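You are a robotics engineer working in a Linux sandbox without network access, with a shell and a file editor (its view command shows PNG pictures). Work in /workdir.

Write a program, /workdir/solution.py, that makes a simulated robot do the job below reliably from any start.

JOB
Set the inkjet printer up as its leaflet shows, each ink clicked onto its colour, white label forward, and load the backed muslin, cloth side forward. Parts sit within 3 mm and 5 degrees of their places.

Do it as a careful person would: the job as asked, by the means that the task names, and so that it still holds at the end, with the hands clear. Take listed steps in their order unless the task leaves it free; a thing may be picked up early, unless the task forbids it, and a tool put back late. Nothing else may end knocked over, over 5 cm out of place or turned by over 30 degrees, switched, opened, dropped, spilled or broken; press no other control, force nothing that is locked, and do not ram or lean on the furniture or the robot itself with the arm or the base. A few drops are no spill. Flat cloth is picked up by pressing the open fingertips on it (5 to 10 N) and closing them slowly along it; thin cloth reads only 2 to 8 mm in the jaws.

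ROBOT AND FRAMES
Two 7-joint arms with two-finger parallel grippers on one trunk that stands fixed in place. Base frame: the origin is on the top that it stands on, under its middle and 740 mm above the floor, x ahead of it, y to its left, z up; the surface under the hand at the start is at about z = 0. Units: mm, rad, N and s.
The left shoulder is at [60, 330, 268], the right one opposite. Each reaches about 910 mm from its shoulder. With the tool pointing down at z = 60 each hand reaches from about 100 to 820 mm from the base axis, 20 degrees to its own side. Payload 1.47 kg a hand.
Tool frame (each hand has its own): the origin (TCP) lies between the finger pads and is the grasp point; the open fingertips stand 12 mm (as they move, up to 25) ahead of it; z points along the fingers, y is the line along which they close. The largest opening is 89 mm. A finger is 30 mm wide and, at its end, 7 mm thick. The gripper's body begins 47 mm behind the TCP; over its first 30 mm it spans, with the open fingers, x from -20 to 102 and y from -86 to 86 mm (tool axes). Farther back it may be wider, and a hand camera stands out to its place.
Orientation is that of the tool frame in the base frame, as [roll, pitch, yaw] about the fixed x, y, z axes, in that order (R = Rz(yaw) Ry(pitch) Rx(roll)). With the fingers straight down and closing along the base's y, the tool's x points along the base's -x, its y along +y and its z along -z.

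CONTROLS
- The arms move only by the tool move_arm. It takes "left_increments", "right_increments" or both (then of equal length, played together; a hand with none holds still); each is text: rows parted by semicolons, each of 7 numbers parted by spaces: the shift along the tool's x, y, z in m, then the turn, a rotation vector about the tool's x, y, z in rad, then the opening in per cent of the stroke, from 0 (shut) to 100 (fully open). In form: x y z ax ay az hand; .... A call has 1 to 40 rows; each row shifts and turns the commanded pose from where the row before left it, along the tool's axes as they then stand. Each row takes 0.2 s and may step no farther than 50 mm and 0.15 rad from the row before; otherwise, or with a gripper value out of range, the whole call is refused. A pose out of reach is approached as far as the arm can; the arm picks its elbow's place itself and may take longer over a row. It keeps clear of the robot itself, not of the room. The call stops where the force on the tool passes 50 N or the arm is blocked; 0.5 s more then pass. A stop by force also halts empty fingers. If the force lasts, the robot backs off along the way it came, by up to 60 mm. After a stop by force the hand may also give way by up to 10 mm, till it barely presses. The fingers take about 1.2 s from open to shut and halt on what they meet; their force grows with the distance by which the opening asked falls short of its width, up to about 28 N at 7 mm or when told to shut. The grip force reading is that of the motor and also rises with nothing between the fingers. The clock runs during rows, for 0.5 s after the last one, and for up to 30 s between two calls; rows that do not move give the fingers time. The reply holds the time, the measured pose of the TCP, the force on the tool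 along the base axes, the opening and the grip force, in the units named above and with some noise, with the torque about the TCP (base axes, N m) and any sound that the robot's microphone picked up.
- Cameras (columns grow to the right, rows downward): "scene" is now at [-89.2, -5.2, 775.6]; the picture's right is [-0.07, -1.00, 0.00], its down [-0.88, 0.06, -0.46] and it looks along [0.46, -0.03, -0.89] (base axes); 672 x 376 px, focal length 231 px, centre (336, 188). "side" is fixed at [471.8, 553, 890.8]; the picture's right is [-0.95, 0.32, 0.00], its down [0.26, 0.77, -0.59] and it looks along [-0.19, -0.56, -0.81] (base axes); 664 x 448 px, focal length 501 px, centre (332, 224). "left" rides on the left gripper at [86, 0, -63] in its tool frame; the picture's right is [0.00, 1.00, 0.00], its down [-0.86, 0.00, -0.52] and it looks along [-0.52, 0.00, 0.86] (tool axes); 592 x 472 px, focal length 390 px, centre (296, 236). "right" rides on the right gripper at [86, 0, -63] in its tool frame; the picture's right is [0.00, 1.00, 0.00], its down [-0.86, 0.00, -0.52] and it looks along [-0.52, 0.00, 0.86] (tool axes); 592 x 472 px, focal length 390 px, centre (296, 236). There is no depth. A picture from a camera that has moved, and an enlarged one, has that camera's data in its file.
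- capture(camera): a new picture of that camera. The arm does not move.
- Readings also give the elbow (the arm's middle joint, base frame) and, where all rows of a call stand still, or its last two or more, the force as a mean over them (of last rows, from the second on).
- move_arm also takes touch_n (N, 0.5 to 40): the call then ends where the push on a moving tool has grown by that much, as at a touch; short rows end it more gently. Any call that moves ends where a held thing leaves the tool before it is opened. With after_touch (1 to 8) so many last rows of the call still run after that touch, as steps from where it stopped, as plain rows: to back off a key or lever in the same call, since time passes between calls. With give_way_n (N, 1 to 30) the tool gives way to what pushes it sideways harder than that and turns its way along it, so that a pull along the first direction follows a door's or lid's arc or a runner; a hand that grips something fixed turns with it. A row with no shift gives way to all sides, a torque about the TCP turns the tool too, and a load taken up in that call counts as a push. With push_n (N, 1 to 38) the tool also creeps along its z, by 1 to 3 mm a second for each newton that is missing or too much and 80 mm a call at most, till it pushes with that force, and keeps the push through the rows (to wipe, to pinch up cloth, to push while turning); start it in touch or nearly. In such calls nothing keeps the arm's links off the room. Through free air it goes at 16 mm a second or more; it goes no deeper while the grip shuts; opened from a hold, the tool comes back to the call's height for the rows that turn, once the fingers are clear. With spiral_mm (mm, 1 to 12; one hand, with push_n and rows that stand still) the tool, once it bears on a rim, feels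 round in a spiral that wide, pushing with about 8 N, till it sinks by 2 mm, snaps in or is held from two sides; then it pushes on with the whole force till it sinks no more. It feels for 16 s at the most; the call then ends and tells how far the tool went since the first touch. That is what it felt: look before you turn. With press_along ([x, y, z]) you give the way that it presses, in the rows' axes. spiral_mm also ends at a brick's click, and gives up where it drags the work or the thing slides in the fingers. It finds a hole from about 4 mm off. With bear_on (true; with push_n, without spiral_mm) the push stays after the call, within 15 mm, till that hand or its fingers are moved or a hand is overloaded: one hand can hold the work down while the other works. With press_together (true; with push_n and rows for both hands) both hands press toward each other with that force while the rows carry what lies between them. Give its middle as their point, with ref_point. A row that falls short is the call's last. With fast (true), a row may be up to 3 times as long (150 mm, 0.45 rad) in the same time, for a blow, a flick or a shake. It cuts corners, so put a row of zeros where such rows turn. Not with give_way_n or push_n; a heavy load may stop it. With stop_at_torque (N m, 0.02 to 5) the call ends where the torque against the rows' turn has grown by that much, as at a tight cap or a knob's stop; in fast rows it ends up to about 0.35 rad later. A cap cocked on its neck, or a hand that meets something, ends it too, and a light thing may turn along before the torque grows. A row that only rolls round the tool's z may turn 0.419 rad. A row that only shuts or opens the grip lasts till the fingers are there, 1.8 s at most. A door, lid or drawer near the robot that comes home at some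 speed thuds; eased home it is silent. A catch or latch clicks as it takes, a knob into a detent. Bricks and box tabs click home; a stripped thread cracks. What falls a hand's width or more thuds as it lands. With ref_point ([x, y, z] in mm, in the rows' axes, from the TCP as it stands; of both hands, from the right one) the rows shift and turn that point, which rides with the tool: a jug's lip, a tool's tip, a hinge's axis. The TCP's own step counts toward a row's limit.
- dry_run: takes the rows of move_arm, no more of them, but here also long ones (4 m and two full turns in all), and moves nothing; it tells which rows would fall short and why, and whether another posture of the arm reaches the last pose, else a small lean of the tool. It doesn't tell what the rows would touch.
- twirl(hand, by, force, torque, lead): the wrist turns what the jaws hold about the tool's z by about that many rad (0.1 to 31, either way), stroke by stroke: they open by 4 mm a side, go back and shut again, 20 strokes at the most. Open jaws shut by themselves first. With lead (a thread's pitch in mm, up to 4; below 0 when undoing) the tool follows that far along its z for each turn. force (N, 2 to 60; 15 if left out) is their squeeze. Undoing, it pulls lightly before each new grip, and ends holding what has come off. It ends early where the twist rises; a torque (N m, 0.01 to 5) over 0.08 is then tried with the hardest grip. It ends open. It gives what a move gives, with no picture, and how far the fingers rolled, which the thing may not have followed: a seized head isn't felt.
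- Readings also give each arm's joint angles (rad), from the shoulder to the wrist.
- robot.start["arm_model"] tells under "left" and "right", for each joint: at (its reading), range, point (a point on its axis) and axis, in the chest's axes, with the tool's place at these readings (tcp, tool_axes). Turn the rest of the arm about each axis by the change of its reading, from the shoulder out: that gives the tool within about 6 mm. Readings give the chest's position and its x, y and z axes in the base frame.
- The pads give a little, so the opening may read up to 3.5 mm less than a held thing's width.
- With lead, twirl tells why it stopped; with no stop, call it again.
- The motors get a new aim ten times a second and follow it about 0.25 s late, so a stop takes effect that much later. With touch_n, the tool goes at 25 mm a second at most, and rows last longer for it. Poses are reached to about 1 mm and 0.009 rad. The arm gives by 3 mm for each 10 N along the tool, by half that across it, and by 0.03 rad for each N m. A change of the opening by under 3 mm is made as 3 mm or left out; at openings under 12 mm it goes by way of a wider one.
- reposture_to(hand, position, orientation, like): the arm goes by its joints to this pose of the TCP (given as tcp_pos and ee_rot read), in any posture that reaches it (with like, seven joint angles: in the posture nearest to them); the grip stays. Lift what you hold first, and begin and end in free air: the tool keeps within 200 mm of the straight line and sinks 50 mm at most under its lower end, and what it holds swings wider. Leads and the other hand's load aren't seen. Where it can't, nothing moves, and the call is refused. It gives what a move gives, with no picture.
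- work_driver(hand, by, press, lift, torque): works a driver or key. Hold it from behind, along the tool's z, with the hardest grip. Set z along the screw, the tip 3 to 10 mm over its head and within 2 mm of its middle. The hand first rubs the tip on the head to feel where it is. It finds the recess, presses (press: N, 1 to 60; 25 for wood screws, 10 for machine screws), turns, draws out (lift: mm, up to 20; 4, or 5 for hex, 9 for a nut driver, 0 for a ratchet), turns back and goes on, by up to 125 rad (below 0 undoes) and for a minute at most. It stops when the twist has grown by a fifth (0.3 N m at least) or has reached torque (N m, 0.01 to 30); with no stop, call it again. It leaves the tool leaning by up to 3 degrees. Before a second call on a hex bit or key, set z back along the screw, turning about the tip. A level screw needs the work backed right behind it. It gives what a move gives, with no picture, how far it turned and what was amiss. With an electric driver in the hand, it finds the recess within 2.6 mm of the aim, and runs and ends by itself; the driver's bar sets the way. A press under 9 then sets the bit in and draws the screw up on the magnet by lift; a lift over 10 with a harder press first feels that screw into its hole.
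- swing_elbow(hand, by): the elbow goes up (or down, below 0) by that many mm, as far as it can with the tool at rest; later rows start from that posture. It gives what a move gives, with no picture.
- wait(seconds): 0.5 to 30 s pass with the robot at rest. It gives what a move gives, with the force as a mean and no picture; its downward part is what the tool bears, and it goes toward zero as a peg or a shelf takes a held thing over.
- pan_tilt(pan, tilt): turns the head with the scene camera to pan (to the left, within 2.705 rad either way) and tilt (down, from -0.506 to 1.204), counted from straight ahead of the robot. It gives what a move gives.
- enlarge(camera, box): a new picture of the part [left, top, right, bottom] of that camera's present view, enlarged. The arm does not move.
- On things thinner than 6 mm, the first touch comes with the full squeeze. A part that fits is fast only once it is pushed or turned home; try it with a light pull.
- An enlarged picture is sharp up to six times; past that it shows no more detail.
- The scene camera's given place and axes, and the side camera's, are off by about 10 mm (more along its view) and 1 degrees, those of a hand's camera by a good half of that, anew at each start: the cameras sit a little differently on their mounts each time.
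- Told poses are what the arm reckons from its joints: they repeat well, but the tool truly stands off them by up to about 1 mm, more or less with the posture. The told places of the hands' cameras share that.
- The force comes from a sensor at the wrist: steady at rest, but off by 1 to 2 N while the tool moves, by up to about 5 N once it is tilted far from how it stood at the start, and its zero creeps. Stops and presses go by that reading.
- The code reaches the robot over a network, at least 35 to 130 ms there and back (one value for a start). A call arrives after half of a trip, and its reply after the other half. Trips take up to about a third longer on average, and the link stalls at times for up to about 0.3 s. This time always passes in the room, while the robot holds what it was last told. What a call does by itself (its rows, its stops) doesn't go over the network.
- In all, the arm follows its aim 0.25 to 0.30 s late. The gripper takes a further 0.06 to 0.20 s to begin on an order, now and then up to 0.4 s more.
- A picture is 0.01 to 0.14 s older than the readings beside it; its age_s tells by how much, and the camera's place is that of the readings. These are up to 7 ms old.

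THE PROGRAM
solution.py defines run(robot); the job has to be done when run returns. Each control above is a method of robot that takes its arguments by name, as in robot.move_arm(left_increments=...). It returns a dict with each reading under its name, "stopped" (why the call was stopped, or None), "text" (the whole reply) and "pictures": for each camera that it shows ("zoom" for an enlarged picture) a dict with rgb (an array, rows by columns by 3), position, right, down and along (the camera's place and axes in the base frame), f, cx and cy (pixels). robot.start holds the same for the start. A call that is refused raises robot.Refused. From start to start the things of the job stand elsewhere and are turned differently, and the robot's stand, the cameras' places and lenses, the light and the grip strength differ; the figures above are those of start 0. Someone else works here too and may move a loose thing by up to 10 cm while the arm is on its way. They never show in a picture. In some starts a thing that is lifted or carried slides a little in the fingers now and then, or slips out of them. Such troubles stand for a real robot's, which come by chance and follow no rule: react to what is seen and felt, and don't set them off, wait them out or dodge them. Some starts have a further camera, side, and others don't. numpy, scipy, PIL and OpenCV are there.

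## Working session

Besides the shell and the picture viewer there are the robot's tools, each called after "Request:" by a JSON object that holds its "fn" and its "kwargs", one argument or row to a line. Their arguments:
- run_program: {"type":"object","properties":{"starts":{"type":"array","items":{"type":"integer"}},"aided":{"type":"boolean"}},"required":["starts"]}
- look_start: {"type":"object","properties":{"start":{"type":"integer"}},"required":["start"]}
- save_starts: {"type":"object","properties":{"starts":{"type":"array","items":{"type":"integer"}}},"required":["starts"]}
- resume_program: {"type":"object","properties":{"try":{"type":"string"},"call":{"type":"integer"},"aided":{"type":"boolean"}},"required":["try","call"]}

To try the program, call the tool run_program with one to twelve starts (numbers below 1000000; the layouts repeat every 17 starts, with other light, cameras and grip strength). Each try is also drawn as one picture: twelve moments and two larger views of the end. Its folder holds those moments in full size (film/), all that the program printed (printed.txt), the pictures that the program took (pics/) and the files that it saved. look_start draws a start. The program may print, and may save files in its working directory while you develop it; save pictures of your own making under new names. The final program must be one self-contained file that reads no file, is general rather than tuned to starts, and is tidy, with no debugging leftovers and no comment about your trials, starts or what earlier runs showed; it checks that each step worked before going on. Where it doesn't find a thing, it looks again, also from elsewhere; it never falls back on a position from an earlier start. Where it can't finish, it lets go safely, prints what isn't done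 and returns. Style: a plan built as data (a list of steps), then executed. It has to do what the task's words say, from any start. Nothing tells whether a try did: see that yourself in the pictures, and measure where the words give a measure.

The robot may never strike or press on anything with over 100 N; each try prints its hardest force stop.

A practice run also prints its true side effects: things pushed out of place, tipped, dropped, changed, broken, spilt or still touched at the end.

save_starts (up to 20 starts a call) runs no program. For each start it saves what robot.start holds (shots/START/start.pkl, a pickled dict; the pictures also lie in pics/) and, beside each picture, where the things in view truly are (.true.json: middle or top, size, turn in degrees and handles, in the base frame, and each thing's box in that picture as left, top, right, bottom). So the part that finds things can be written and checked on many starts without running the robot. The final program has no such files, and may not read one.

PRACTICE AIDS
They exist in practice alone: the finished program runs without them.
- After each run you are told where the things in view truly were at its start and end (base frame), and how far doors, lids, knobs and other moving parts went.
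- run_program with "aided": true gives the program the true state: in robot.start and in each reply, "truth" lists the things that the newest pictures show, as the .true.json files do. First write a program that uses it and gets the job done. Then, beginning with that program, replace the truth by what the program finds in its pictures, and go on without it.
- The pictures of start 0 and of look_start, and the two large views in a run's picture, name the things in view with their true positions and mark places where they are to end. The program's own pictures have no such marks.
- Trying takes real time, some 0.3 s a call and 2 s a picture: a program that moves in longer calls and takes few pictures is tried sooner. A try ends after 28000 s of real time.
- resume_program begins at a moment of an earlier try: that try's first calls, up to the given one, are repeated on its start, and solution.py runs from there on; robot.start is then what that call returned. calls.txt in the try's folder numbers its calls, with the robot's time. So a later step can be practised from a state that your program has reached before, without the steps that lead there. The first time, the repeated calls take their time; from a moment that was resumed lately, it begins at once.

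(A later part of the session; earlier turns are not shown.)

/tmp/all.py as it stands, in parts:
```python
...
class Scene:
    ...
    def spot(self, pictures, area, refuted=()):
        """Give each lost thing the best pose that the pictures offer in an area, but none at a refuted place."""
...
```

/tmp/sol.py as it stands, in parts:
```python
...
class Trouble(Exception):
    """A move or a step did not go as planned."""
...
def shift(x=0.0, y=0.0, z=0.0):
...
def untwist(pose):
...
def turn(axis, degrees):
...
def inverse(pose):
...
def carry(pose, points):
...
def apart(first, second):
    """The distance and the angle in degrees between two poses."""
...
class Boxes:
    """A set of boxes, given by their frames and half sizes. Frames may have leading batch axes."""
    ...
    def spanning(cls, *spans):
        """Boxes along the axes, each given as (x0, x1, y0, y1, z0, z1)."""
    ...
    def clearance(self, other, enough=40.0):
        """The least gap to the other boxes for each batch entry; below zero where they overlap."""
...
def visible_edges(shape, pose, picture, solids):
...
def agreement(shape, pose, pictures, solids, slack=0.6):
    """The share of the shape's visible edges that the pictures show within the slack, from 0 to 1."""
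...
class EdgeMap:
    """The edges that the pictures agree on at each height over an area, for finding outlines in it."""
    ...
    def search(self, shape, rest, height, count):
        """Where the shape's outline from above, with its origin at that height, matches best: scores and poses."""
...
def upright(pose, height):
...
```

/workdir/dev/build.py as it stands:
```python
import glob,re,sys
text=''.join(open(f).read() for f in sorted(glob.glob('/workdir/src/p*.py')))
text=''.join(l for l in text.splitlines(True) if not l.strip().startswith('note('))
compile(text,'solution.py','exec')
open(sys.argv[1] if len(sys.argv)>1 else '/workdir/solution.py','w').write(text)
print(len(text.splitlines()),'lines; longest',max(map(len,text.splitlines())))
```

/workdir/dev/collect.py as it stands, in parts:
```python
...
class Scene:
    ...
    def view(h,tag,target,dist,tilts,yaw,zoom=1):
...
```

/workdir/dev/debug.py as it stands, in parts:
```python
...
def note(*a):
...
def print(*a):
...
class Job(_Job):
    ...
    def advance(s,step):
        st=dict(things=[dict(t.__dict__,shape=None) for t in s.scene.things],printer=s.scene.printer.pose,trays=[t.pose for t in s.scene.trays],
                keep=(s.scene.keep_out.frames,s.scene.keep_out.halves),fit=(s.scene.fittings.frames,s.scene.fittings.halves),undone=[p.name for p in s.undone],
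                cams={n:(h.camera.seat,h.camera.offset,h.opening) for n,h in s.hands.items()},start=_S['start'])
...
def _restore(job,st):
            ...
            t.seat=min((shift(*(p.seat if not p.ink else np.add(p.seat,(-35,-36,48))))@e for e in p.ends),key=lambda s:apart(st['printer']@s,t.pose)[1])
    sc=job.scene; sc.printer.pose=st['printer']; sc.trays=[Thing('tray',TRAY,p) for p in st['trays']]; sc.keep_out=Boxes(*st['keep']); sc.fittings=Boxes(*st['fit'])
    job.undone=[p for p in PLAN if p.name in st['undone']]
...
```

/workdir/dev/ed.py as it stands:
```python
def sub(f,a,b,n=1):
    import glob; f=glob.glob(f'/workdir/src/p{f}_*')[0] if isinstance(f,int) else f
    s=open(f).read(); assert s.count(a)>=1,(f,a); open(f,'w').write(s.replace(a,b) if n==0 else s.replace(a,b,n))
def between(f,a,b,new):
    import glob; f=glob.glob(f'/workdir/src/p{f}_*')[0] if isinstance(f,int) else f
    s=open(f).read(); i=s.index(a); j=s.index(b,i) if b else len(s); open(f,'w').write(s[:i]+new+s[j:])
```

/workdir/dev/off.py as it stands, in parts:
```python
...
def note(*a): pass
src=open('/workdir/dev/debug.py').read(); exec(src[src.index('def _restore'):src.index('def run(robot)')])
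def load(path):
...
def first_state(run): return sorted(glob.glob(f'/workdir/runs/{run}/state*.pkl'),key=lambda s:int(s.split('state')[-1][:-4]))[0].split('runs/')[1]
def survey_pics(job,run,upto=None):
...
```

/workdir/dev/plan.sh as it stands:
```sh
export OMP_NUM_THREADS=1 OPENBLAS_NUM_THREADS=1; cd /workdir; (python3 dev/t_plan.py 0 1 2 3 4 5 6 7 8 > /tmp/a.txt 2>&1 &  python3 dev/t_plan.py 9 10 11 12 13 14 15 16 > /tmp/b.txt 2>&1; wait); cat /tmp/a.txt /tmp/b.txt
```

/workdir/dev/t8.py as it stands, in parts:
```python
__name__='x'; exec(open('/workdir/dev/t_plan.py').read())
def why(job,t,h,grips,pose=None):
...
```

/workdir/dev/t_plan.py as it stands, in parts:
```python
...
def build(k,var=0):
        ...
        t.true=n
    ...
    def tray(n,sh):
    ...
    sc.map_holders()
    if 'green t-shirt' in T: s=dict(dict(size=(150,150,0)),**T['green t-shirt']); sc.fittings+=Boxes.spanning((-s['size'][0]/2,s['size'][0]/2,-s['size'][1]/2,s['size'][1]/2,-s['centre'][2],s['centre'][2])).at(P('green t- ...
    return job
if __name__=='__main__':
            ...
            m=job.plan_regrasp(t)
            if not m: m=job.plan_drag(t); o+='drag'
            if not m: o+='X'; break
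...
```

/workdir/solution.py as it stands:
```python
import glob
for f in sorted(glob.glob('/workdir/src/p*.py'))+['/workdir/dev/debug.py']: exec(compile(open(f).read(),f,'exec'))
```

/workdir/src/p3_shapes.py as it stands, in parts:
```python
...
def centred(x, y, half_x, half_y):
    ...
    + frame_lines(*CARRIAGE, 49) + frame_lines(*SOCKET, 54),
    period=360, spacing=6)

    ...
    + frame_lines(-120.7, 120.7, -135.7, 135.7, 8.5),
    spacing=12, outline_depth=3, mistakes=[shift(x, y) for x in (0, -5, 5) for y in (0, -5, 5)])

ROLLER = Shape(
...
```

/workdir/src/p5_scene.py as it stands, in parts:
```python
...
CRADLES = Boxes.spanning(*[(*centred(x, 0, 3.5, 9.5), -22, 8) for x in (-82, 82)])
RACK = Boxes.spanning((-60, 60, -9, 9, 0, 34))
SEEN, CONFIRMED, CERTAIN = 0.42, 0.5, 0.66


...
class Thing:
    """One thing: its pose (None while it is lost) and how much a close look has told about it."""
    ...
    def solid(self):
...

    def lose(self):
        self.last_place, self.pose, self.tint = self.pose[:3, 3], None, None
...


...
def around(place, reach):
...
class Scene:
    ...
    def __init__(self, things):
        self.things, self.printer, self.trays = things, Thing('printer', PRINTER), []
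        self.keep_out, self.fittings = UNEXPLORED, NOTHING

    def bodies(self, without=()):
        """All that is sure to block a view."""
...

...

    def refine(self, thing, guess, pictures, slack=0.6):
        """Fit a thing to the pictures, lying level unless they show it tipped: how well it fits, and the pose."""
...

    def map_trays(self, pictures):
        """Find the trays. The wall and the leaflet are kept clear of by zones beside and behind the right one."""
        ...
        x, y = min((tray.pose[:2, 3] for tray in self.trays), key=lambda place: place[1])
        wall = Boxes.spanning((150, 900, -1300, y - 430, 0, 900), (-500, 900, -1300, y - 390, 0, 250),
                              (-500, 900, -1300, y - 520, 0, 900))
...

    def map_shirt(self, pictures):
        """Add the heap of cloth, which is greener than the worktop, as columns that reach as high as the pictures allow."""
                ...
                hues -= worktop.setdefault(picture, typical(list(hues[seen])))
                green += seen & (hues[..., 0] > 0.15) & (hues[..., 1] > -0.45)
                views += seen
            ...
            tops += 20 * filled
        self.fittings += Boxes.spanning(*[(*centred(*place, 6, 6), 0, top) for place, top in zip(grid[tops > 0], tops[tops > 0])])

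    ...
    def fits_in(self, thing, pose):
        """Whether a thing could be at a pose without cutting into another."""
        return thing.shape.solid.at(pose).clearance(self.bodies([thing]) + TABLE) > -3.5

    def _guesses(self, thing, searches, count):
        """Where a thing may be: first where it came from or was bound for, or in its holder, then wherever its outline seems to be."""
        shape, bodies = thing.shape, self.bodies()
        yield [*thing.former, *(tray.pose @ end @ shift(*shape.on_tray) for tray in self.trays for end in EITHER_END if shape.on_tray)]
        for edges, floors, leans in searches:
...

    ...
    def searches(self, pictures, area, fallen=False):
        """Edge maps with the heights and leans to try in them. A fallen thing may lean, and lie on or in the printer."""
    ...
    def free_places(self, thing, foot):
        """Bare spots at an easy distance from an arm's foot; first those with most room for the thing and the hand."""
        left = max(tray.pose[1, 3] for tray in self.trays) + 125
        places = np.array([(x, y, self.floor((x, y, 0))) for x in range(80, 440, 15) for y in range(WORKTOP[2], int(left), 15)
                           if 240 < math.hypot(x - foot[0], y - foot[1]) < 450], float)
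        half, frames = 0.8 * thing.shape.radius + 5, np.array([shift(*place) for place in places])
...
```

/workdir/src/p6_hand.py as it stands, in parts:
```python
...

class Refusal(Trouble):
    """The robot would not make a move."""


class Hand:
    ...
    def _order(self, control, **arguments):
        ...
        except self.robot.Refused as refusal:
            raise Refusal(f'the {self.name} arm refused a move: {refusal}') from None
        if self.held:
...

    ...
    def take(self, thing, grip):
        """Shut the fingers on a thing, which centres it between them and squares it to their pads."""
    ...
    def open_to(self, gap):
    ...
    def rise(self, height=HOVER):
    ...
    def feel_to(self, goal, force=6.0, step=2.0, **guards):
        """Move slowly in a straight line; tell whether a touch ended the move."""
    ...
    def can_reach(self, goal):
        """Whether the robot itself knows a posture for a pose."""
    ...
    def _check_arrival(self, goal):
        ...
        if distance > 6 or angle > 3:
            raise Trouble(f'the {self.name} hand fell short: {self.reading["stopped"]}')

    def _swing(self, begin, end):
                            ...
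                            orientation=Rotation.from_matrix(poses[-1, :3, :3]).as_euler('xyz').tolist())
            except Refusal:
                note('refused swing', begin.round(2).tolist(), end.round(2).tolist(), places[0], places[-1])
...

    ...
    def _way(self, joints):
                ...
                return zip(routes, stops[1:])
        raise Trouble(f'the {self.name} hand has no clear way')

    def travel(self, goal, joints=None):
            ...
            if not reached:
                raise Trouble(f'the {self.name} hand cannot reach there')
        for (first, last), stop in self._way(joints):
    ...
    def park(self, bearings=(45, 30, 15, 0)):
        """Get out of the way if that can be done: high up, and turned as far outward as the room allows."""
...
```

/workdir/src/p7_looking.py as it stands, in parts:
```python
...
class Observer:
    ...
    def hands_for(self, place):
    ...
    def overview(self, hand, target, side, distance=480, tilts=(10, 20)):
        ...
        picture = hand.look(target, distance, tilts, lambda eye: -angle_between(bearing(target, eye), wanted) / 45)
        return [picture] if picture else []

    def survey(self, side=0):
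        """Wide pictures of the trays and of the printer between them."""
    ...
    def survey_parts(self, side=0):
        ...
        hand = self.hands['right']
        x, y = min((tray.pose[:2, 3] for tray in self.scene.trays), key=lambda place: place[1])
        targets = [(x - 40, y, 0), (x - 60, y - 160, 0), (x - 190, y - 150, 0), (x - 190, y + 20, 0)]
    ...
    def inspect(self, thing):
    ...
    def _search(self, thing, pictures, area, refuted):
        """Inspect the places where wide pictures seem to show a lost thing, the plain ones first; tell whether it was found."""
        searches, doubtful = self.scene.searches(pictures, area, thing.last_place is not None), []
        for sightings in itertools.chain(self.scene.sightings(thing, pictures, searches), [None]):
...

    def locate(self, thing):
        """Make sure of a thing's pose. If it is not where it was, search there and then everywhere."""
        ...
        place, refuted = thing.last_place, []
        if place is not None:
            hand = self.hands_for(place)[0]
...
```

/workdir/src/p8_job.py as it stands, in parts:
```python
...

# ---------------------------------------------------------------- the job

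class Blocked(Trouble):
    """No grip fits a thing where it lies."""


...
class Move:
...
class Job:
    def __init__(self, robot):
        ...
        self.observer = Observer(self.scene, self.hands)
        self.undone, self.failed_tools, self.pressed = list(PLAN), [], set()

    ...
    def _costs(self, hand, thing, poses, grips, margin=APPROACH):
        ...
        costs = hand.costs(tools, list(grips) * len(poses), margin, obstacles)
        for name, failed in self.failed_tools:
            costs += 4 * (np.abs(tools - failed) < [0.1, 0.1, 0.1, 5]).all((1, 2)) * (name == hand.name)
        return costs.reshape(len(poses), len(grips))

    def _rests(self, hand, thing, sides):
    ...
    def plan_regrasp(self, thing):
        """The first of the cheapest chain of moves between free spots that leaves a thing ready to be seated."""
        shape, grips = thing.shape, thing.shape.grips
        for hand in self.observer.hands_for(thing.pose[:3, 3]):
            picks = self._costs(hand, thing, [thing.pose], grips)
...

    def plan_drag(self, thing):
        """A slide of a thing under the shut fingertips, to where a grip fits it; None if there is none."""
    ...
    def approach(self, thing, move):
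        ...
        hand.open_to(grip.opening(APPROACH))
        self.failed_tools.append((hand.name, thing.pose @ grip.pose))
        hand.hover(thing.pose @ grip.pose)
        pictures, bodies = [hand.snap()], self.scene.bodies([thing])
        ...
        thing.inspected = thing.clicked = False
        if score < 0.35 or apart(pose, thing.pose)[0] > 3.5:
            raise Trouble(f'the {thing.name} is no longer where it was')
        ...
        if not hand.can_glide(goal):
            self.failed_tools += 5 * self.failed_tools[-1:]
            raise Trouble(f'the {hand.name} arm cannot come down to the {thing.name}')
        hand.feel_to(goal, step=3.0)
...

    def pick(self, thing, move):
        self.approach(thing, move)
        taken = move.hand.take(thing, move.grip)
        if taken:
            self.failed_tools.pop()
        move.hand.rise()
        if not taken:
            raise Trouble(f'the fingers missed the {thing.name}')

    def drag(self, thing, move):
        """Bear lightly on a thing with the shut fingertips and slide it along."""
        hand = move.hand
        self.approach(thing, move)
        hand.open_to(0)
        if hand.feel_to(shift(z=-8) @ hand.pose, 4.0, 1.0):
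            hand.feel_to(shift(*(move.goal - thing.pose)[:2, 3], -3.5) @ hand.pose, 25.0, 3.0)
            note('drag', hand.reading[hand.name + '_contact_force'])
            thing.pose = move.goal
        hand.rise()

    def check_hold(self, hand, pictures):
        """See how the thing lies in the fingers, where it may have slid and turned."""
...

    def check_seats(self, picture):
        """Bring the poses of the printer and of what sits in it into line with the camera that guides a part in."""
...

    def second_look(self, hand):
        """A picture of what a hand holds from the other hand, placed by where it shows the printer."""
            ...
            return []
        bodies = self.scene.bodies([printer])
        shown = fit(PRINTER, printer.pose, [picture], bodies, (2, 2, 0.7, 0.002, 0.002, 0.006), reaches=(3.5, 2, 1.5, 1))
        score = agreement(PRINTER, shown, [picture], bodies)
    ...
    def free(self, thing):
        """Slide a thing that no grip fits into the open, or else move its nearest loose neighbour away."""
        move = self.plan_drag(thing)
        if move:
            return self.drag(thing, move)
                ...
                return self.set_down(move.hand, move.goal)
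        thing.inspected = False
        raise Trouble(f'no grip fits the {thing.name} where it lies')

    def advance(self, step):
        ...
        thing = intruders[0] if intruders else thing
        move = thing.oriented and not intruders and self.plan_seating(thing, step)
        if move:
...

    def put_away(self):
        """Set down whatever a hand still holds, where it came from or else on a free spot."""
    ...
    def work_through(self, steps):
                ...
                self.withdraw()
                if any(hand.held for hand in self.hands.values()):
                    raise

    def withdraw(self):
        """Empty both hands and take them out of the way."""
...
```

View /workdir/view/m.png

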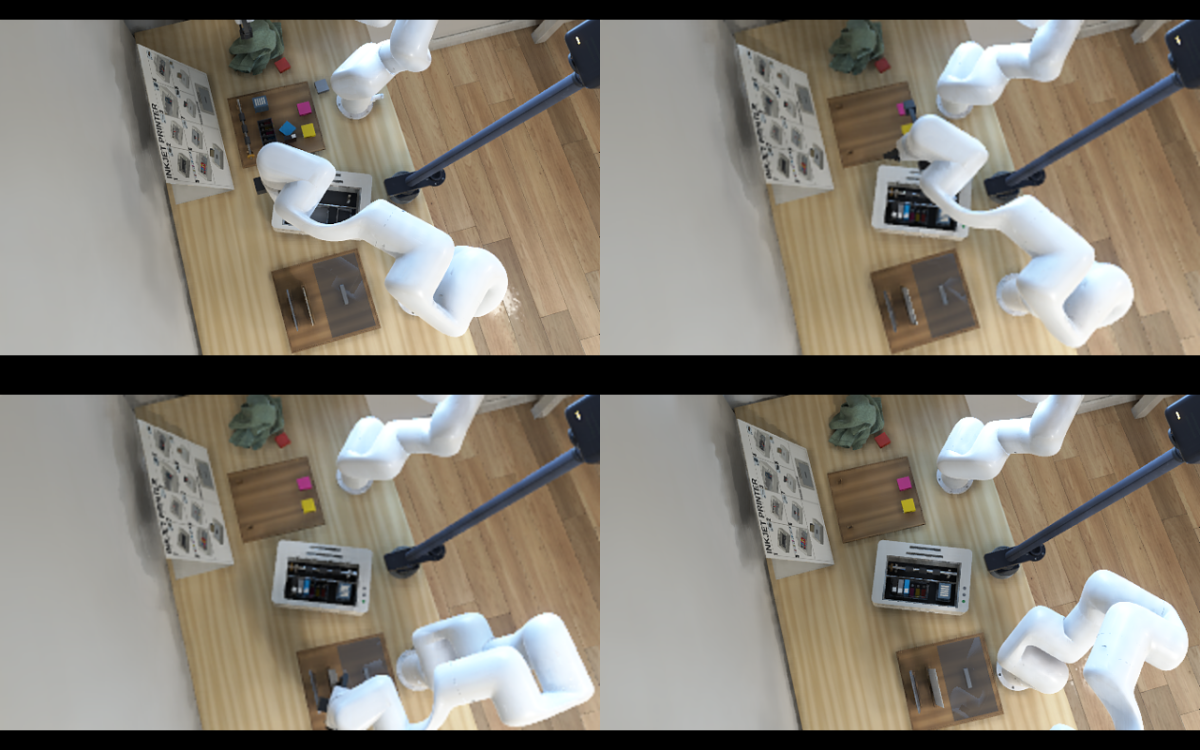

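```bash
cd /workdir && grep -h PRINT runs/0{2,1}[0-9]_start*/log.txt | cut -d' ' -f4- | sed 's/^[a-z ]*: //' | cut -c1-60 | sort | uniq -c | sort -rn | head -24; grep -l "no longer" runs/*/log.txt; grep -h " host printer" runs/027*/log.txt | awk '{print $6}' | sort -n | awk '{a[NR]=$1} END{for(i=1;i<=12;i++) printf "%s ",a[i]; print "... median",a[int(NR/2)],NR}'; grep -h " second printer" runs/027*/log.txt | awk '{print $6}' | sort -n | tr '\n' ' '
```

```text
     27 the right hand fell short: None
     26 no grip fits the feed roller where it lies
     23 the feed roller was not found
     21 the right hand has no clear way
     15 no grip fits the ink cartridge where it lies
     14 the left hand fell short: None
     13 Not done: feed roller, waste pad, print head, black ink, gre
     12 something is in the way of the red ink
     11 the feed roller slipped out of the fingers
     10 the left hand has no clear way
      9 Stopped: the feed roller could not be put in its seat
      8 the ink cartridge slipped out of the fingers
      8 the fingers missed the feed roller
      5 the pink ink does not go into its seat
      5 All steps are done.
      4 the right arm cannot come down to the ink cartridge
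      4 no grip fits the muslin sheet where it lies
      3 undone []
      3 Stopped: the red ink could not be put in its seat
      2 undone ['grey ink', 'yellow ink', 'red ink', 'cover', 'sheet
      2 the yellow ink does not go into its seat
      2 the print head slipped out of the fingers
      2 the muslin sheet is no longer where it was
      2 the ink cartridge was not found
runs/017_start20/log.txt
runs/017_start24/log.txt
runs/018_start17/log.txt
runs/018_start18/log.txt
0.00 0.00 0.00 0.47 0.51 0.52 0.59 0.59 0.59 0.60 0.60 0.61 ... median 0.76 120
0.68 0.75 0.79 0.81 0.85 0.86 0.87 0.88 0.89 0.89 0.89 0.89 0.90 0.90 0.90 0.90 0.90 0.93 0.94 0.94 
```

```bash
cd /workdir && grep -B2 "no longer" runs/017_start20/log.txt runs/018_start17/log.txt | cut -c6-190 | head -12;  grep -B1 -A2 " host printer.*) 0\.0" runs/027*/log.txt | cut -c6-170 | head -12; grep " host printer" runs/027*/log.txt | awk '$6<0.6' | cut -c6-120 | head -10
```

```text
017_start20/log.txt-315 535s advance feed roller None 326.42 -52.00 0.74
017_start20/log.txt-323 546s hover feed roller (204.2,465.3,14.0|-88/0) 0.33 o52 left [-0.36 -0.35 -0.86] ~printe[-72.83 -4.74 -1.99]
017_start20/log.txt:323 546s PRINT feed roller: the feed roller is no longer where it was

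018_start17/log.txt-342 514s advance muslin sheet None 1.81 12.58 0.44
018_start17/log.txt-353 528s hover muslin sheet (304.3,38.6,136.6|2/0) 0.34 o53 right [-0. 0. -1.] ~backed[ 1.26 1.58 12.58]
018_start17/log.txt:353 528s PRINT muslin sheet: the muslin sheet is no longer where it was
027_start30/log.txt-1009 1599s hover cover (277.7,219.8,15.5|-90/0) 0.84 o150 right [-0. -0. -1.] ~printe[ 0.71 -0.21 -0.5 ]
027_start30/log.txt:1022 1619s host printer (285.3,-73.4,0.0|-85/0) 0.00 o151 [-0.0 -0.0 0.0|0.0 0.0 0.0] ~inkjet[ 0.28 0.64 -48. ]
027_start30/log.txt-1022 1619s host print head (246.6,-41.3,48.0|-85/0) 0.00 o152 [0.0 0.0 -0.0|0.0 0.0 -0.0] ~print [0.61 1.67 0. ]
027_start30/log.txt-1029 1630s second printer (285.5,-73.8,-0.0|-85/0) 0.79 o153 [0.4 0.2 -0.0|0.0 -0.0 -0.0] ~inkjet[ 0.5 0.22 -48.04]

027_start33/log.txt-1006 1564s hover cover (276.5,270.1,15.5|-90/0) 0.86 o142 right [ 0. 0.01 -1. ] ~printe[-0.48 0.1 -0.45]
027_start33/log.txt:1019 1584s host printer (339.6,-29.5,-0.0|-84/0) 0.00 o143 [0.0 0.0 0.0|-0.0 -0.0 0.0] ~inkjet[ -1.44 0.52 -48. ]
027_start33/log.txt-1019 1584s host print head (300.1,1.5,48.0|-84/0) 0.00 o144 [0.0 0.0 0.0|0.0 0.0 0.0] ~print [-0.93 -0.48 -0. ]
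027_start33/log.txt-1025 1594s second printer (339.0,-29.6,0.5|-84/0) 0.86 o145 [0.1 -0.6 0.5|-0.0 0.0 -0.1] ~inkjet[ -2.04 0.4 -47.53]

027_start33/log.txt-1055 1632s insert (0, 1) 1.90 [-0.7 0.6 2.2|0.9 -0.3 180.0] [0.2, 0.8, 1.8]
027_start33/log.txt:1058 1635s host printer (339.6,-29.5,-0.0|-84/0) 0.00 o148 [0.0 0.0 0.0|-0.0 -0.0 0.0] ~inkjet[ -1.44 0.52 -48. ]
027_start20/log.txt:292 455s host printer (297.8,160.8,0.0|-91/0) 0.47 o51 [0.1 -0.2 -0.0|-0.0 -0.0 -0.3] ~inkjet[ 
027_start30/log.txt:1022 1619s host printer (285.3,-73.4,0.0|-85/0) 0.00 o151 [-0.0 -0.0 0.0|0.0 0.0 0.0] ~inkjet[ 
027_start31/log.txt:752 1102s host printer (269.3,-15.7,-0.0|159/0) 0.52 o94 [-0.2 0.5 0.0|-0.0 0.0 0.3] ~inkjet[ 0
027_start32/log.txt:298 442s host printer (291.8,-38.0,-0.0|-92/0) 0.59 o50 [-0.8 -0.3 0.0|-0.0 0.0 0.2] ~inkjet[ 0
027_start33/log.txt:254 401s host printer (339.8,-30.1,-0.0|-84/0) 0.59 o45 [-0.2 -0.0 -0.0|-0.0 0.0 -0.1] ~inkjet[
027_start33/log.txt:297 467s host printer (340.1,-29.6,-0.0|-84/0) 0.51 o52 [0.2 0.8 0.0|-0.0 0.0 0.1] ~inkjet[ -0.
027_start33/log.txt:488 751s host printer (339.8,-29.7,-0.0|-84/0) 0.59 o77 [0.0 0.4 -0.0|-0.0 -0.0 0.0] ~inkjet[ -
027_start33/log.txt:1019 1584s host printer (339.6,-29.5,-0.0|-84/0) 0.00 o143 [0.0 0.0 0.0|-0.0 -0.0 0.0] ~inkjet[
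027_start33/log.txt:1058 1635s host printer (339.6,-29.5,-0.0|-84/0) 0.00 o148 [0.0 0.0 0.0|-0.0 -0.0 0.0] ~inkjet[
```

```bash
cd /workdir && python3 - <<'E'
import glob,re,collections,numpy as np
D=collections.defaultdict(list)
for f in glob.glob('runs/02[3-8]_start*/log.txt'):
    for l in open(f):
        m=re.match(r'\d+ \d+s inspected (.*?) \((.*?),(.*?),(.*?)\|.*?\) (\S+) ~(.*?)\[(.*?)\]',l)
        if m:
            off=np.array(m.group(7).split(),float); ok=np.linalg.norm(off)<6
            D[m.group(1),ok,float(m.group(4))>40 and m.group(1)=='ink cartridge'].append(float(m.group(5)))
for k,v in sorted(D.items()): print(k,len(v),sorted(v)[:7],'med',np.median(v),'max',max(v))
E
```

```text
('cover', np.False_, False) 2 [0.56, 0.82] med 0.69 max 0.82
('cover', np.True_, False) 17 [0.82, 0.85, 0.88, 0.88, 0.89, 0.89, 0.91] med 0.91 max 0.94
('feed roller', np.True_, False) 26 [0.68, 0.68, 0.68, 0.68, 0.68, 0.69, 0.69] med 0.71 max 0.85
('ink cartridge', np.False_, True) 4 [0.5, 0.51, 0.51, 0.71] med 0.51 max 0.71
('ink cartridge', np.True_, False) 210 [0.53, 0.55, 0.58, 0.63, 0.69, 0.7, 0.78] med 0.9 max 0.94
('ink cartridge', np.True_, True) 61 [0.67, 0.72, 0.72, 0.75, 0.77, 0.78, 0.78] med 0.84 max 0.91
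('muslin sheet', np.True_, False) 23 [0.75, 0.8, 0.86, 0.86, 0.87, 0.87, 0.88] med 0.91 max 0.95
('print head', np.True_, False) 26 [0.73, 0.79, 0.81, 0.83, 0.84, 0.84, 0.85] med 0.885 max 0.94
('sheet support', np.True_, False) 17 [0.77, 0.82, 0.85, 0.85, 0.85, 0.89, 0.89] med 0.9 max 0.93
('waste pad', np.True_, False) 27 [0.85, 0.9, 0.91, 0.91, 0.91, 0.92, 0.93] med 0.94 max 0.97
```

```bash
cd /workdir; grep " inspected ink.*) 0\.[56]" runs/02[3-8]_start*/log.txt | cut -c6-120; grep " inspected cover.*) 0\.82" runs/02[3-8]_start*/log.txt | cut -c6-120; grep -n "bodies(" src/*.py | wc -l
```

```text
024_start17/log.txt:465 685s inspected ink cartridge (225.9,-61.0,62.8|2/0) 0.67 ~black [-1.13 1. 0.77]
024_start19/log.txt:167 267s inspected ink cartridge (233.2,-258.2,13.0|-49/90) 0.69 ~red in[ 1.2 -0.22 0. ]
024_start22/log.txt:159 261s inspected ink cartridge (270.2,-175.3,13.0|120/90) 0.55 ~black [1.22 0.69 0. ]
027_start30/log.txt:179 298s inspected ink cartridge (125.2,-546.3,7.0|-137/90) 0.63 ~pink i[1.16 0.69 0. ]
027_start31/log.txt:877 1279s inspected ink cartridge (284.9,16.5,58.7|6/90) 0.51 ~print [-30.06 10.5 10.69]
027_start31/log.txt:1165 1727s inspected ink cartridge (292.9,14.1,57.7|122/92) 0.51 ~print [-21.14 7.13 9.73]
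027_start31/log.txt:1809 2713s inspected ink cartridge (285.3,16.6,58.4|-44/93) 0.50 ~print [-29.69 9.62 10.43]
027_start32/log.txt:171 275s inspected ink cartridge (185.7,-501.4,7.0|-95/90) 0.53 ~red in[ 1.74 -0.36 -0. ]
027_start33/log.txt:170 283s inspected ink cartridge (290.5,-273.5,13.0|30/90) 0.58 ~black [-1.46 -0.51 0. ]
024_start22/log.txt:167 272s inspected cover (276.6,361.0,15.5|-96/0) 0.82 ~printe[ 0.64 -6.96 -0.5 ]
027_start20/log.txt:170 281s inspected cover (274.6,469.6,17.4|-90/3) 0.82 ~printe[-2.4 -0.4 1.37]
19
```

```bash
cd /workdir && cat > /tmp/e2.py <<'E'
exec(open('/workdir/dev/ed.py').read())
# ---- scene
sub(5,"self.keep_out, self.fittings = UNEXPLORED, NOTHING","self.keep_out, self.fittings, self.shirt = UNEXPLORED, NOTHING, NOTHING")
between(5,"    def bodies(self, without=()):","    def refine(self",'''    def rigid(self, without=()):
        """All that no thing can cut into."""
        return sum((thing.solid for thing in (self.printer, *self.things)
                    if thing.pose is not None and thing not in without), TRUNK)

    def bodies(self, without=()):
        """All that blocks a view."""
        return self.rigid(without) + self.shirt

    def solids(self, without=()):
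        """All that a hand has to keep clear of, with the space over the left tray while a tall thing of it is missing."""
        solids = sum((tray.solid for tray in self.trays), self.bodies(without) + self.fittings + self.keep_out + TABLE)
        if self.trays and any(thing.pose is None and not thing.former for thing in self.things if not thing.shape.rests):
            solids += OVER_TRAY.at(self.trays[-1].pose)
        return solids

    def floor(self, place):
        return TRAY_FLOOR * any(tray.carries(place) for tray in self.trays)

''')
sub(5,"RACK = Boxes.spanning((-60, 60, -9, 9, 0, 34))\n","RACK = Boxes.spanning((-60, 60, -9, 9, 0, 34))\nOVER_TRAY = Boxes.spanning((-125, 125, -140, 140, 0, 160))\n")
sub(5,"    def lose(self):",'''    def carries(self, places):
        """Whether places lie over this thing."""
        return (np.abs(carry(inverse(self.pose), places)[..., :2]) < self.shape.corners.max(0)[:2]).all(-1)

    def lose(self):''')
between(5,"    def map_trays(self, pictures):","        wall = Boxes.spanning(",'''    def _stands(self, shape, pictures, area, bodies):
        """The poses at which a tray or the printer may stand in an area, the likeliest first."""
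        def fitted(guess):
            pose = fit(shape, guess, pictures, bodies, (8, 8, 0.1, 1e-4, 1e-4, 0.1), reaches=(3, 2, 1.5))
            return agreement(shape, pose, pictures, bodies, 1.0), upright(pose, 0)

        found = []
        for outline, guess in EdgeMap(pictures, area, 3.0, bodies).search(shape, np.eye(4), 0, 5):
            score, pose = max((fitted(guess @ mistake) for mistake in shape.mistakes), key=lambda pair: pair[0])
            found += [(score + 2 * outline, pose)] * (score > SEEN)
            note('stand', pose, score, outline)
        return [pose for _, pose in sorted(found, key=lambda pair: -pair[0])]

    def follow(self, stand, pictures):
        """Find a tray or the printer anew. If someone has moved it, so have they all that it carries."""
        riders = [thing for thing in self.things if thing.pose is not None and stand.carries(thing.pose[:3, 3])]
        poses = self._stands(stand.shape, pictures, around(stand.pose[:3, 3], 300), self.bodies([stand, *riders]))
        poses = [pose @ end for pose in poses for end in EITHER_END
                 if apart(pose @ end, stand.pose)[0] < 130 and apart(pose @ end, stand.pose)[1] < 40]
        if not poses or apart(poses[0], stand.pose)[0] < (3 if stand is self.printer else 10):
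            return
        note('followed', stand, poses[0], stand.pose)
        motion, fixed = poses[0] @ inverse(stand.pose), stand.carries(self.fittings.frames[:, :3, 3])
        self.fittings.frames[fixed] = motion @ self.fittings.frames[fixed]
        for thing in (stand, *riders):
            thing.pose, thing.inspected = motion @ thing.pose, False

    def map_trays(self, pictures):
        """Find the trays. The wall and the leaflet are kept clear of by zones beside and behind the right one."""
        self.trays = []
        for pose in self._stands(TRAY, pictures, WORKTOP, self.bodies()):
            if all(apart(pose, other.pose)[0] > 200 for other in (self.printer, *self.trays)):
                self.trays.append(Thing('tray', TRAY, pose))
        self.trays = sorted(self.trays[:2], key=lambda tray: tray.pose[1, 3])
        if len(self.trays) < 2:
            return False
        x, y = self.trays[0].pose[:2, 3]
''')
sub(5,"        self.fittings += Boxes.spanning(*[(*centred(*place, 6, 6)","        self.shirt = Boxes.spanning(*[(*centred(*place, 6, 6)")
sub(5,"hues[..., 0] > 0.15","hues[..., 0] > 0.13")
sub(5,"clearance(self.bodies([thing]) + TABLE) > -3.5","clearance(self.rigid([thing]) + TABLE) > -3.5")
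sub(5,"        shape, bodies = thing.shape, self.bodies()\n        yield","        shape, bodies = thing.shape, self.rigid()\n        yield")
sub(5,"left = max(tray.pose[1, 3] for tray in self.trays) + 125","left = self.trays[-1].pose[1, 3] + 125")
sub(5,"if 240 < math.hypot(x - foot[0], y - foot[1]) < 450], float)","if 240 < math.hypot(x - foot[0], y - foot[1]) < 450 and (x > 200 or abs(y) > 250)], float)")
sub(3,"mistakes=[shift(x, y) for x in (0, -5, 5) for y in (0, -5, 5)])","\n    mistakes=[shift(x, y) @ turn('z', yaw) for x in (-3, 3) for y in (-3, 3) for yaw in (0, -2, 2)])")
sub(3,"outline_depth=3, \n","outline_depth=3,\n")
sub(3,"    period=360, spacing=6)","    spacing=6, mistakes=EITHER_END)")
# ---- looking
sub(7,"x, y = min((tray.pose[:2, 3] for tray in self.scene.trays), key=lambda place: place[1])","x, y = self.scene.trays[0].pose[:2, 3]")
sub(7,"self.scene.searches(pictures, area, thing.last_place is not None), []","self.scene.searches(pictures, area, bool(thing.former)), []")
between(7,"    def locate(self, thing):","        if place is not None:",'''    def review(self, place):
        """Look whether the tray or the printer under a place still stands where it did."""
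        for stand in (self.scene.printer, *self.scene.trays):
            if stand.carries(place):
                hand, middle = self.hands_for(place)[0], stand.pose[:3, 3]
                pictures = [picture for side in (-70, 0, 70) for picture in self.overview(hand, middle, side)]
                self.scene.follow(stand, pictures)

    def locate(self, thing):
        """Make sure of a thing's pose. If it is not where it was, search there and then everywhere."""
        if thing.pose is not None:
            if self.inspect(thing):
                return
            self.review(thing.last_place)
        place, refuted = thing.last_place, []
''')
# ---- job
sub(8,"self.undone, self.failed_tools, self.pressed = list(PLAN), [], set()","self.undone, self.setbacks, self.pressed = list(PLAN), [], set()")
sub(8,'''        for name, failed in self.failed_tools:
            costs += 4 * (np.abs(tools - failed) < [0.1, 0.1, 0.1, 5]).all((1, 2)) * (name == hand.name)
        return costs.reshape(len(poses), len(grips))
''','''        for failed_hand, failed, penalty in self.setbacks:
            costs[(np.abs(tools - failed) < [0.2, 0.2, 0.2, 15]).all((1, 2)) & (failed_hand is hand)] += penalty
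        return costs.reshape(len(poses), len(grips))

    @contextlib.contextmanager
    def trying(self, hand, tool):
        """Make a tool pose dearer for later plans if going there ends in trouble."""
        try:
            yield
        except Trouble as trouble:
            self.setbacks.append((hand, tool, 25 if isinstance(trouble, OutOfReach) else 4))
            raise

    def vetted(self, planner, thing, *arguments):
        """The best move of a planner for which the robot itself knows the postures; None if there is none."""
        for _ in range(8):
            move = planner(thing, *arguments)
            if not move:
                break
            move.hand.other.park()
            tools = [pose @ move.grip.pose for pose in (thing.pose, move.goal)]
            barred = [(move.hand, tool, math.inf) for tool in tools if not move.hand.can_reach(tool)]
            note('plan', planner.__name__, move.hand.name, move.cost, *tools, 'BARRED' * len(barred))
            if not barred:
                return move
            self.setbacks += barred
        return None
''')
sub(6,'''class Refusal(Trouble):
    """The robot would not make a move."""''','''class OutOfReach(Trouble):
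    """An arm cannot make a move."""''')
sub(6,"raise Refusal(","raise OutOfReach(")
sub(6,"except Refusal:","except OutOfReach:")
sub(6,"raise Trouble(f'the {self.name} hand has no clear way')","raise OutOfReach(f'the {self.name} hand has no clear way')")
sub(6,"raise Trouble(f'the {self.name} hand cannot reach there')","raise OutOfReach(f'the {self.name} hand cannot reach there')")
sub(6,"raise Trouble(f'the {self.name} hand fell short","raise OutOfReach(f'the {self.name} hand fell short")
between(8,"        shape, grips = thing.shape, thing.shape.grips\n        for hand in self.observer.hands_for","    def plan_drag(",'''        shape, grips, moves = thing.shape, thing.shape.grips, []
        for hand in self.observer.hands_for(thing.pose[:3, 3]):
            picks = self._costs(hand, thing, [thing.pose], grips)
            for sides in (shape.sides[:1], shape.sides) if np.isfinite(picks).any() else ():
                rests = [rest for rest in self._rests(hand, thing, sides) if max(apart(rest, thing.pose)) > 20]
                if not rests or any(move.cost < FAIR_COST for move in moves):
                    break
                costs = self._costs(hand, thing, rests, grips) + 1
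                ahead = costs[:, :len(shape.seating_grips)].min(1, keepdims=True)
                for _ in range(2):
                    ahead = np.minimum(ahead, (costs + (costs + ahead).min(0)).min(1, keepdims=True))
                moves += Move.cheapest(hand, grips, rests, picks + costs + ahead)
        return min(moves, key=lambda move: move.cost, default=None)

''')
sub(8,"# ---------------------------------------------------------------- the job\n","# ---------------------------------------------------------------- the job\n\nFAIR_COST, DEAR_COST = 12, 24\n\n")
sub(8,"        self.failed_tools.append((hand.name, thing.pose @ grip.pose))\n","")
sub(8,"""            self.failed_tools += 5 * self.failed_tools[-1:]
            raise Trouble(f'the {hand.name} arm cannot""","""            raise OutOfReach(f'the {hand.name} arm cannot""")
between(8,"    def pick(self, thing, move):","        hand.open_to(0)\n        if hand.feel_to(shift(z=-8)",'''    def pick(self, thing, move):
        with self.trying(move.hand, thing.pose @ move.grip.pose):
            self.approach(thing, move)
            thing.former = [thing.pose, move.goal]
            taken = move.hand.take(thing, move.grip)
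            move.hand.rise()
            if not taken:
                raise Trouble(f'the fingers missed the {thing.name}')

    def shift_over(self, thing, move):
        """Pick a thing up and stand it on a free spot."""
        self.pick(thing, move)
        with self.trying(move.hand, move.goal @ move.grip.pose):
            self.set_down(move.hand, move.goal)

    def drag(self, thing, move):
        """Bear lightly on a thing with the shut fingertips and slide it along."""
        hand = move.hand
        with self.trying(hand, thing.pose @ move.grip.pose):
            self.approach(thing, move)
''')
between(8,"    def check_seats(self, picture):","    def second_look(",'''    def see_printer(self, picture, spread):
        """Where a picture shows the printer, or where it is thought to be if too little of it is in view."""
        printer = self.scene.printer
        bodies = self.scene.bodies([printer])
        pose = fit(PRINTER, printer.pose, [picture], bodies, spread, reaches=(3.5, 2, 1.5, 1))
        score = agreement(PRINTER, pose, [picture], bodies)
        note('host', printer, pose, score, picture, untwist(inverse(printer.pose) @ pose), len(visible_edges(PRINTER, pose, picture, bodies)[0]))
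        if score < GONE and len(visible_edges(PRINTER, pose, picture, bodies)[0]) > 60:
            raise Trouble('the printer is no longer where it was')
        return pose if score > SEEN else printer.pose

    def check_seats(self, picture):
        """Bring the poses of the printer and of what sits in it into line with the camera that guides a part in."""
        self.scene.printer.pose = self.see_printer(picture, (1.5, 1.5, 1e-3, 1e-5, 1e-5, 0.0075))
        for thing in (thing for thing in self.scene.things if thing.seat is not None):
            thing.pose = self.scene.printer.pose @ thing.seat
            if thing.shape is HEAD:
                bodies = self.scene.bodies([thing])
                pose = fit(HEAD, thing.pose, [picture], bodies, (0.3, 0.3, 1e-3, 1e-5, 1e-5, 0.0015), reaches=(1.1, 1.5, 1))
                thing.pose = pose if agreement(HEAD, pose, [picture], bodies) > SEEN else thing.pose

''')
between(8,"        bodies = self.scene.bodies([printer])\n        shown = fit(PRINTER","        return [picture]\n\n    def set_down",'''        shown = self.see_printer(picture, (2, 2, 0.7, 0.002, 0.002, 0.006))
        picture.told = printer.pose @ inverse(shown) @ picture.told
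''')
sub(5,"SEEN, CONFIRMED, CERTAIN = 0.42, 0.5, 0.66","GONE, SEEN, CONFIRMED, CERTAIN = 0.33, 0.42, 0.5, 0.66")
sub(8,"if score < 0.35 or apart(pose, thing.pose)[0] > 3.5:","if score < GONE or apart(pose, thing.pose)[0] > 3.5:")
between(8,"        move = self.plan_drag(thing)\n        if move:","        thing.inspected = False\n        raise Trouble(f'no grip",'''        move = self.vetted(self.plan_drag, thing)
        if move:
            return self.drag(thing, move)
        others = [other for other in self.loose if other is not thing and other.pose is not None]
        for other in sorted(others, key=lambda other: thing.solid.clearance(other.solid, 80)):
            move = thing.solid.clearance(other.solid, 80) < 60 and self.vetted(self.plan_regrasp, other)
            if move:
                return self.shift_over(other, move)
''')
between(8,"        move = thing.oriented and not intruders and self.plan_seating","    def put_away(self):",'''        move = thing.oriented and not intruders and self.vetted(self.plan_seating, thing, step)
        if move:
            self.pick(thing, move)
            with self.trying(move.hand, move.goal @ move.grip.pose):
                self.insert(move.hand, step, step.ends[np.argmin([apart(seat, move.goal)[1] for seat in self.seats(step)])])
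            if step.ink:
                self.click(move.hand, thing, step)
            return False
        move = self.vetted(self.plan_regrasp, thing)
        if not move:
            raise Blocked(thing)
        slide = move.cost > DEAR_COST and self.vetted(self.plan_drag, thing)
        if slide and slide.cost < move.cost:
            self.drag(thing, slide)
        else:
            self.shift_over(thing, move)
        return False

''')
sub(8,"""                if any(hand.held for hand in self.hands.values()):
                    raise
""","""                if any(hand.held for hand in self.hands.values()):
                    raise
                self.observer.review(self.scene.printer.pose[:3, 3])
""")
# ---- dev
sub('/workdir/dev/debug.py',"fit=(s.scene.fittings.frames,s.scene.fittings.halves),","fit=(s.scene.fittings.frames,s.scene.fittings.halves),shirt=(s.scene.shirt.frames,s.scene.shirt.halves),")
sub('/workdir/dev/debug.py',"sc.trays=[Thing('tray',TRAY,p) for p in st['trays']];","sc.trays=[Thing('tray',TRAY,p) for p in sorted(st['trays'],key=lambda p:p[1,3])]; sc.shirt=Boxes(*st['shirt']) if 'shirt' in st else NOTHING;")
E
python3 /tmp/e2.py && python3 dev/build.py /tmp/s.py && grep -n "failed_tools\|Refusal" src/*.py; grep -n "period" src/*.py
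```

```text
1974 lines; longest 152
src/p3_shapes.py:79:    period: int = 180
src/p3_shapes.py:149:    period=360, outline_depth=16, on_tray=(0, 105, 22),
src/p4_vision.py:222:        for yaw in np.arange(0, shape.period, math.degrees(2 * self.cell / reach)):
```

```bash
cd /workdir && python3 - <<'E'
exec(open('/workdir/dev/ed.py').read())
sub(3,"    spacing=6, mistakes=EITHER_END)","    period=360, spacing=6, mistakes=EITHER_END)")
f='/workdir/dev/t_plan.py'
between(f,"    if 'green t-shirt' in T:","    return job","""    S=load(first_state('027_start33')); S.scene.fittings=NOTHING
    if not os.path.exists('/tmp/shirt.pkl'): S.scene.map_shirt(survey_pics(S,'027_start33')); pickle.dump((S.scene.shirt.frames,S.scene.shirt.halves),open('/tmp/shirt.pkl','wb'))
    sc.shirt=Boxes(*pickle.load(open('/tmp/shirt.pkl','rb'))).at(shift(*(np.array([x,y])-(335,-330))))
""")
sub(f,"            if not m: m=job.plan_drag(t); o+='drag'","            d=(not m or m.cost>DEAR_COST) and job.plan_drag(t)\n            if d and (not m or d.cost<m.cost): m=d; o+='drag'")
E
python3 dev/t_plan.py 12 && sh dev/plan.sh | sed 's/feed:/ro:/; s/ *wast:/ pad:/; s/prin:/hd:/'
```

```text
12: feed:R3 wast:L0 prin:L1 blac:L0 grey:r17>r8>R0 blue:L0 pink:r12>r6>R1 yell:r7>L0 red :r10>r5>R0 cove:R0 shee:L1 musl:R0  29s
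0: ro:R3 pad:r9>R0 hd:L1 blac:L0 grey:L0 blue:r5>L0 pink:r14>r5>L0 yell:R1 red :r10>r6>L0 cove:R0 shee:L1 musl:R0  21s
1: ro:R3 pad:L0 hd:R1 blac:R0 grey:l9>r12>r9>L1 blue:R0 pink:r9>r5>R0 yell:r5>R0 red :r9>r5>R0 cove:L0 shee:L1 musl:L0  38s
2: ro:R3 pad:R0 hd:L1 blac:L0 grey:r14>r6>R1 blue:L0 pink:R2 yell:r10>r5>R0 red :r9>r5>L0 cove:R0 shee:L1 musl:L0  28s
3: ro:L3 pad:L0 hd:R1 blac:R0 grey:r5>R1 blue:r9>R0 pink:r7>R0 yell:dragl2>r9>r6>R0 red :r5>R0 cove:L0 shee:L1 musl:L0  18s
4: ro:R3 pad:R0 hd:L1 blac:r11>r7>R1 grey:r9>R1 blue:L0 pink:r6>R1 yell:r10>r6>R0 red :r7>R1 cove:R0 shee:L1 musl:L0  21s
5: ro:L3 pad:L1 hd:L1 blac:r8>r5>L0 grey:L4 blue:r9>r5>L0 pink:r6>L0 yell:r9>r5>L0 red :r10>r5>R0 cove:R0 shee:L1 musl:L0  38s
6: ro:R3 pad:R2 hd:R2 blac:r3>L0 grey:r4>L0 blue:r9>r5>R1 pink:r7>R1 yell:r5>R1 red :r9>r6>R2 cove:L0 shee:R1 musl:R0  25s
7: ro:R3 pad:L2 hd:R3 blac:r7>L0 grey:r10>r5>L0 blue:L0 pink:r5>L0 yell:r8>r5>R0 red :l11>r5>R0 cove:L1 shee:L1 musl:L0  36s
8: ro:L3 pad:L0 hd:R1 blac:R0 grey:l9>l5>R0 blue:L1 pink:r11>r7>R0 yell:r11>L0 red :r10>r5>R0 cove:R0 shee:L1 musl:L0  28s
9: ro:R3 pad:L0 hd:L1 blac:L0 grey:r10>r5>L0 blue:r6>L0 pink:r12>r5>L0 yell:r6>L0 red :r6>L0 cove:R1 shee:L1 musl:L0  20s
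10: ro:L3 pad:R1 hd:L1 blac:L0 grey:r13>L0 blue:L0 pink:r10>r6>L0 yell:r11>r7>L0 red :l16>l6>l4>L0 cove:R0 shee:L1 musl:L0  36s
11: ro:L3 pad:R5 hd:L1 blac:l7>l4>R0 grey:r7>L0 blue:r7>L0 yell:dragl4>l9>l4>L0 red :r10>r6>L0 cove:R0 shee:L1 musl:L0  30s
12: ro:R3 pad:L0 hd:L1 blac:L0 grey:r17>r8>R0 blue:L0 pink:r12>r6>R1 yell:r7>L0 red :r10>r5>R0 cove:R0 shee:L1 musl:R0  29s
13: ro:R3 pad:R1 hd:R1 blac:r9>r5>R0 grey:r9>r5>R0 blue:r9>r6>L0 pink:r6>R0 yell:r10>r6>R0 red :r11>r6>R0 cove:R0 shee:L1 musl:R0  46s
14: ro:R3 pad:R0 hd:L1 blac:L0 grey:r10>R0 blue:r6>R0 pink:r10>r6>R2 yell:r6>R1 red :r17>r6>L0 cove:R0 shee:L1 musl:L0  26s
15: ro:R3 pad:R1 hd:L1 blac:L0 grey:r4>R1 blue:r12>r7>L0 pink:r13>r6>R0 yell:r12>r7>L0 red :dragr3>r10>r7>L0 cove:R0 shee:L1 musl:L0  39s
16: ro:R3 pad:R0 hd:L1 blac:r9>r6>R0 grey:r17>r7>R0 blue:L0 pink:r5>R0 yell:r11>r6>R0 red :r5>L0 cove:R0 shee:L1 musl:L0  29s
```

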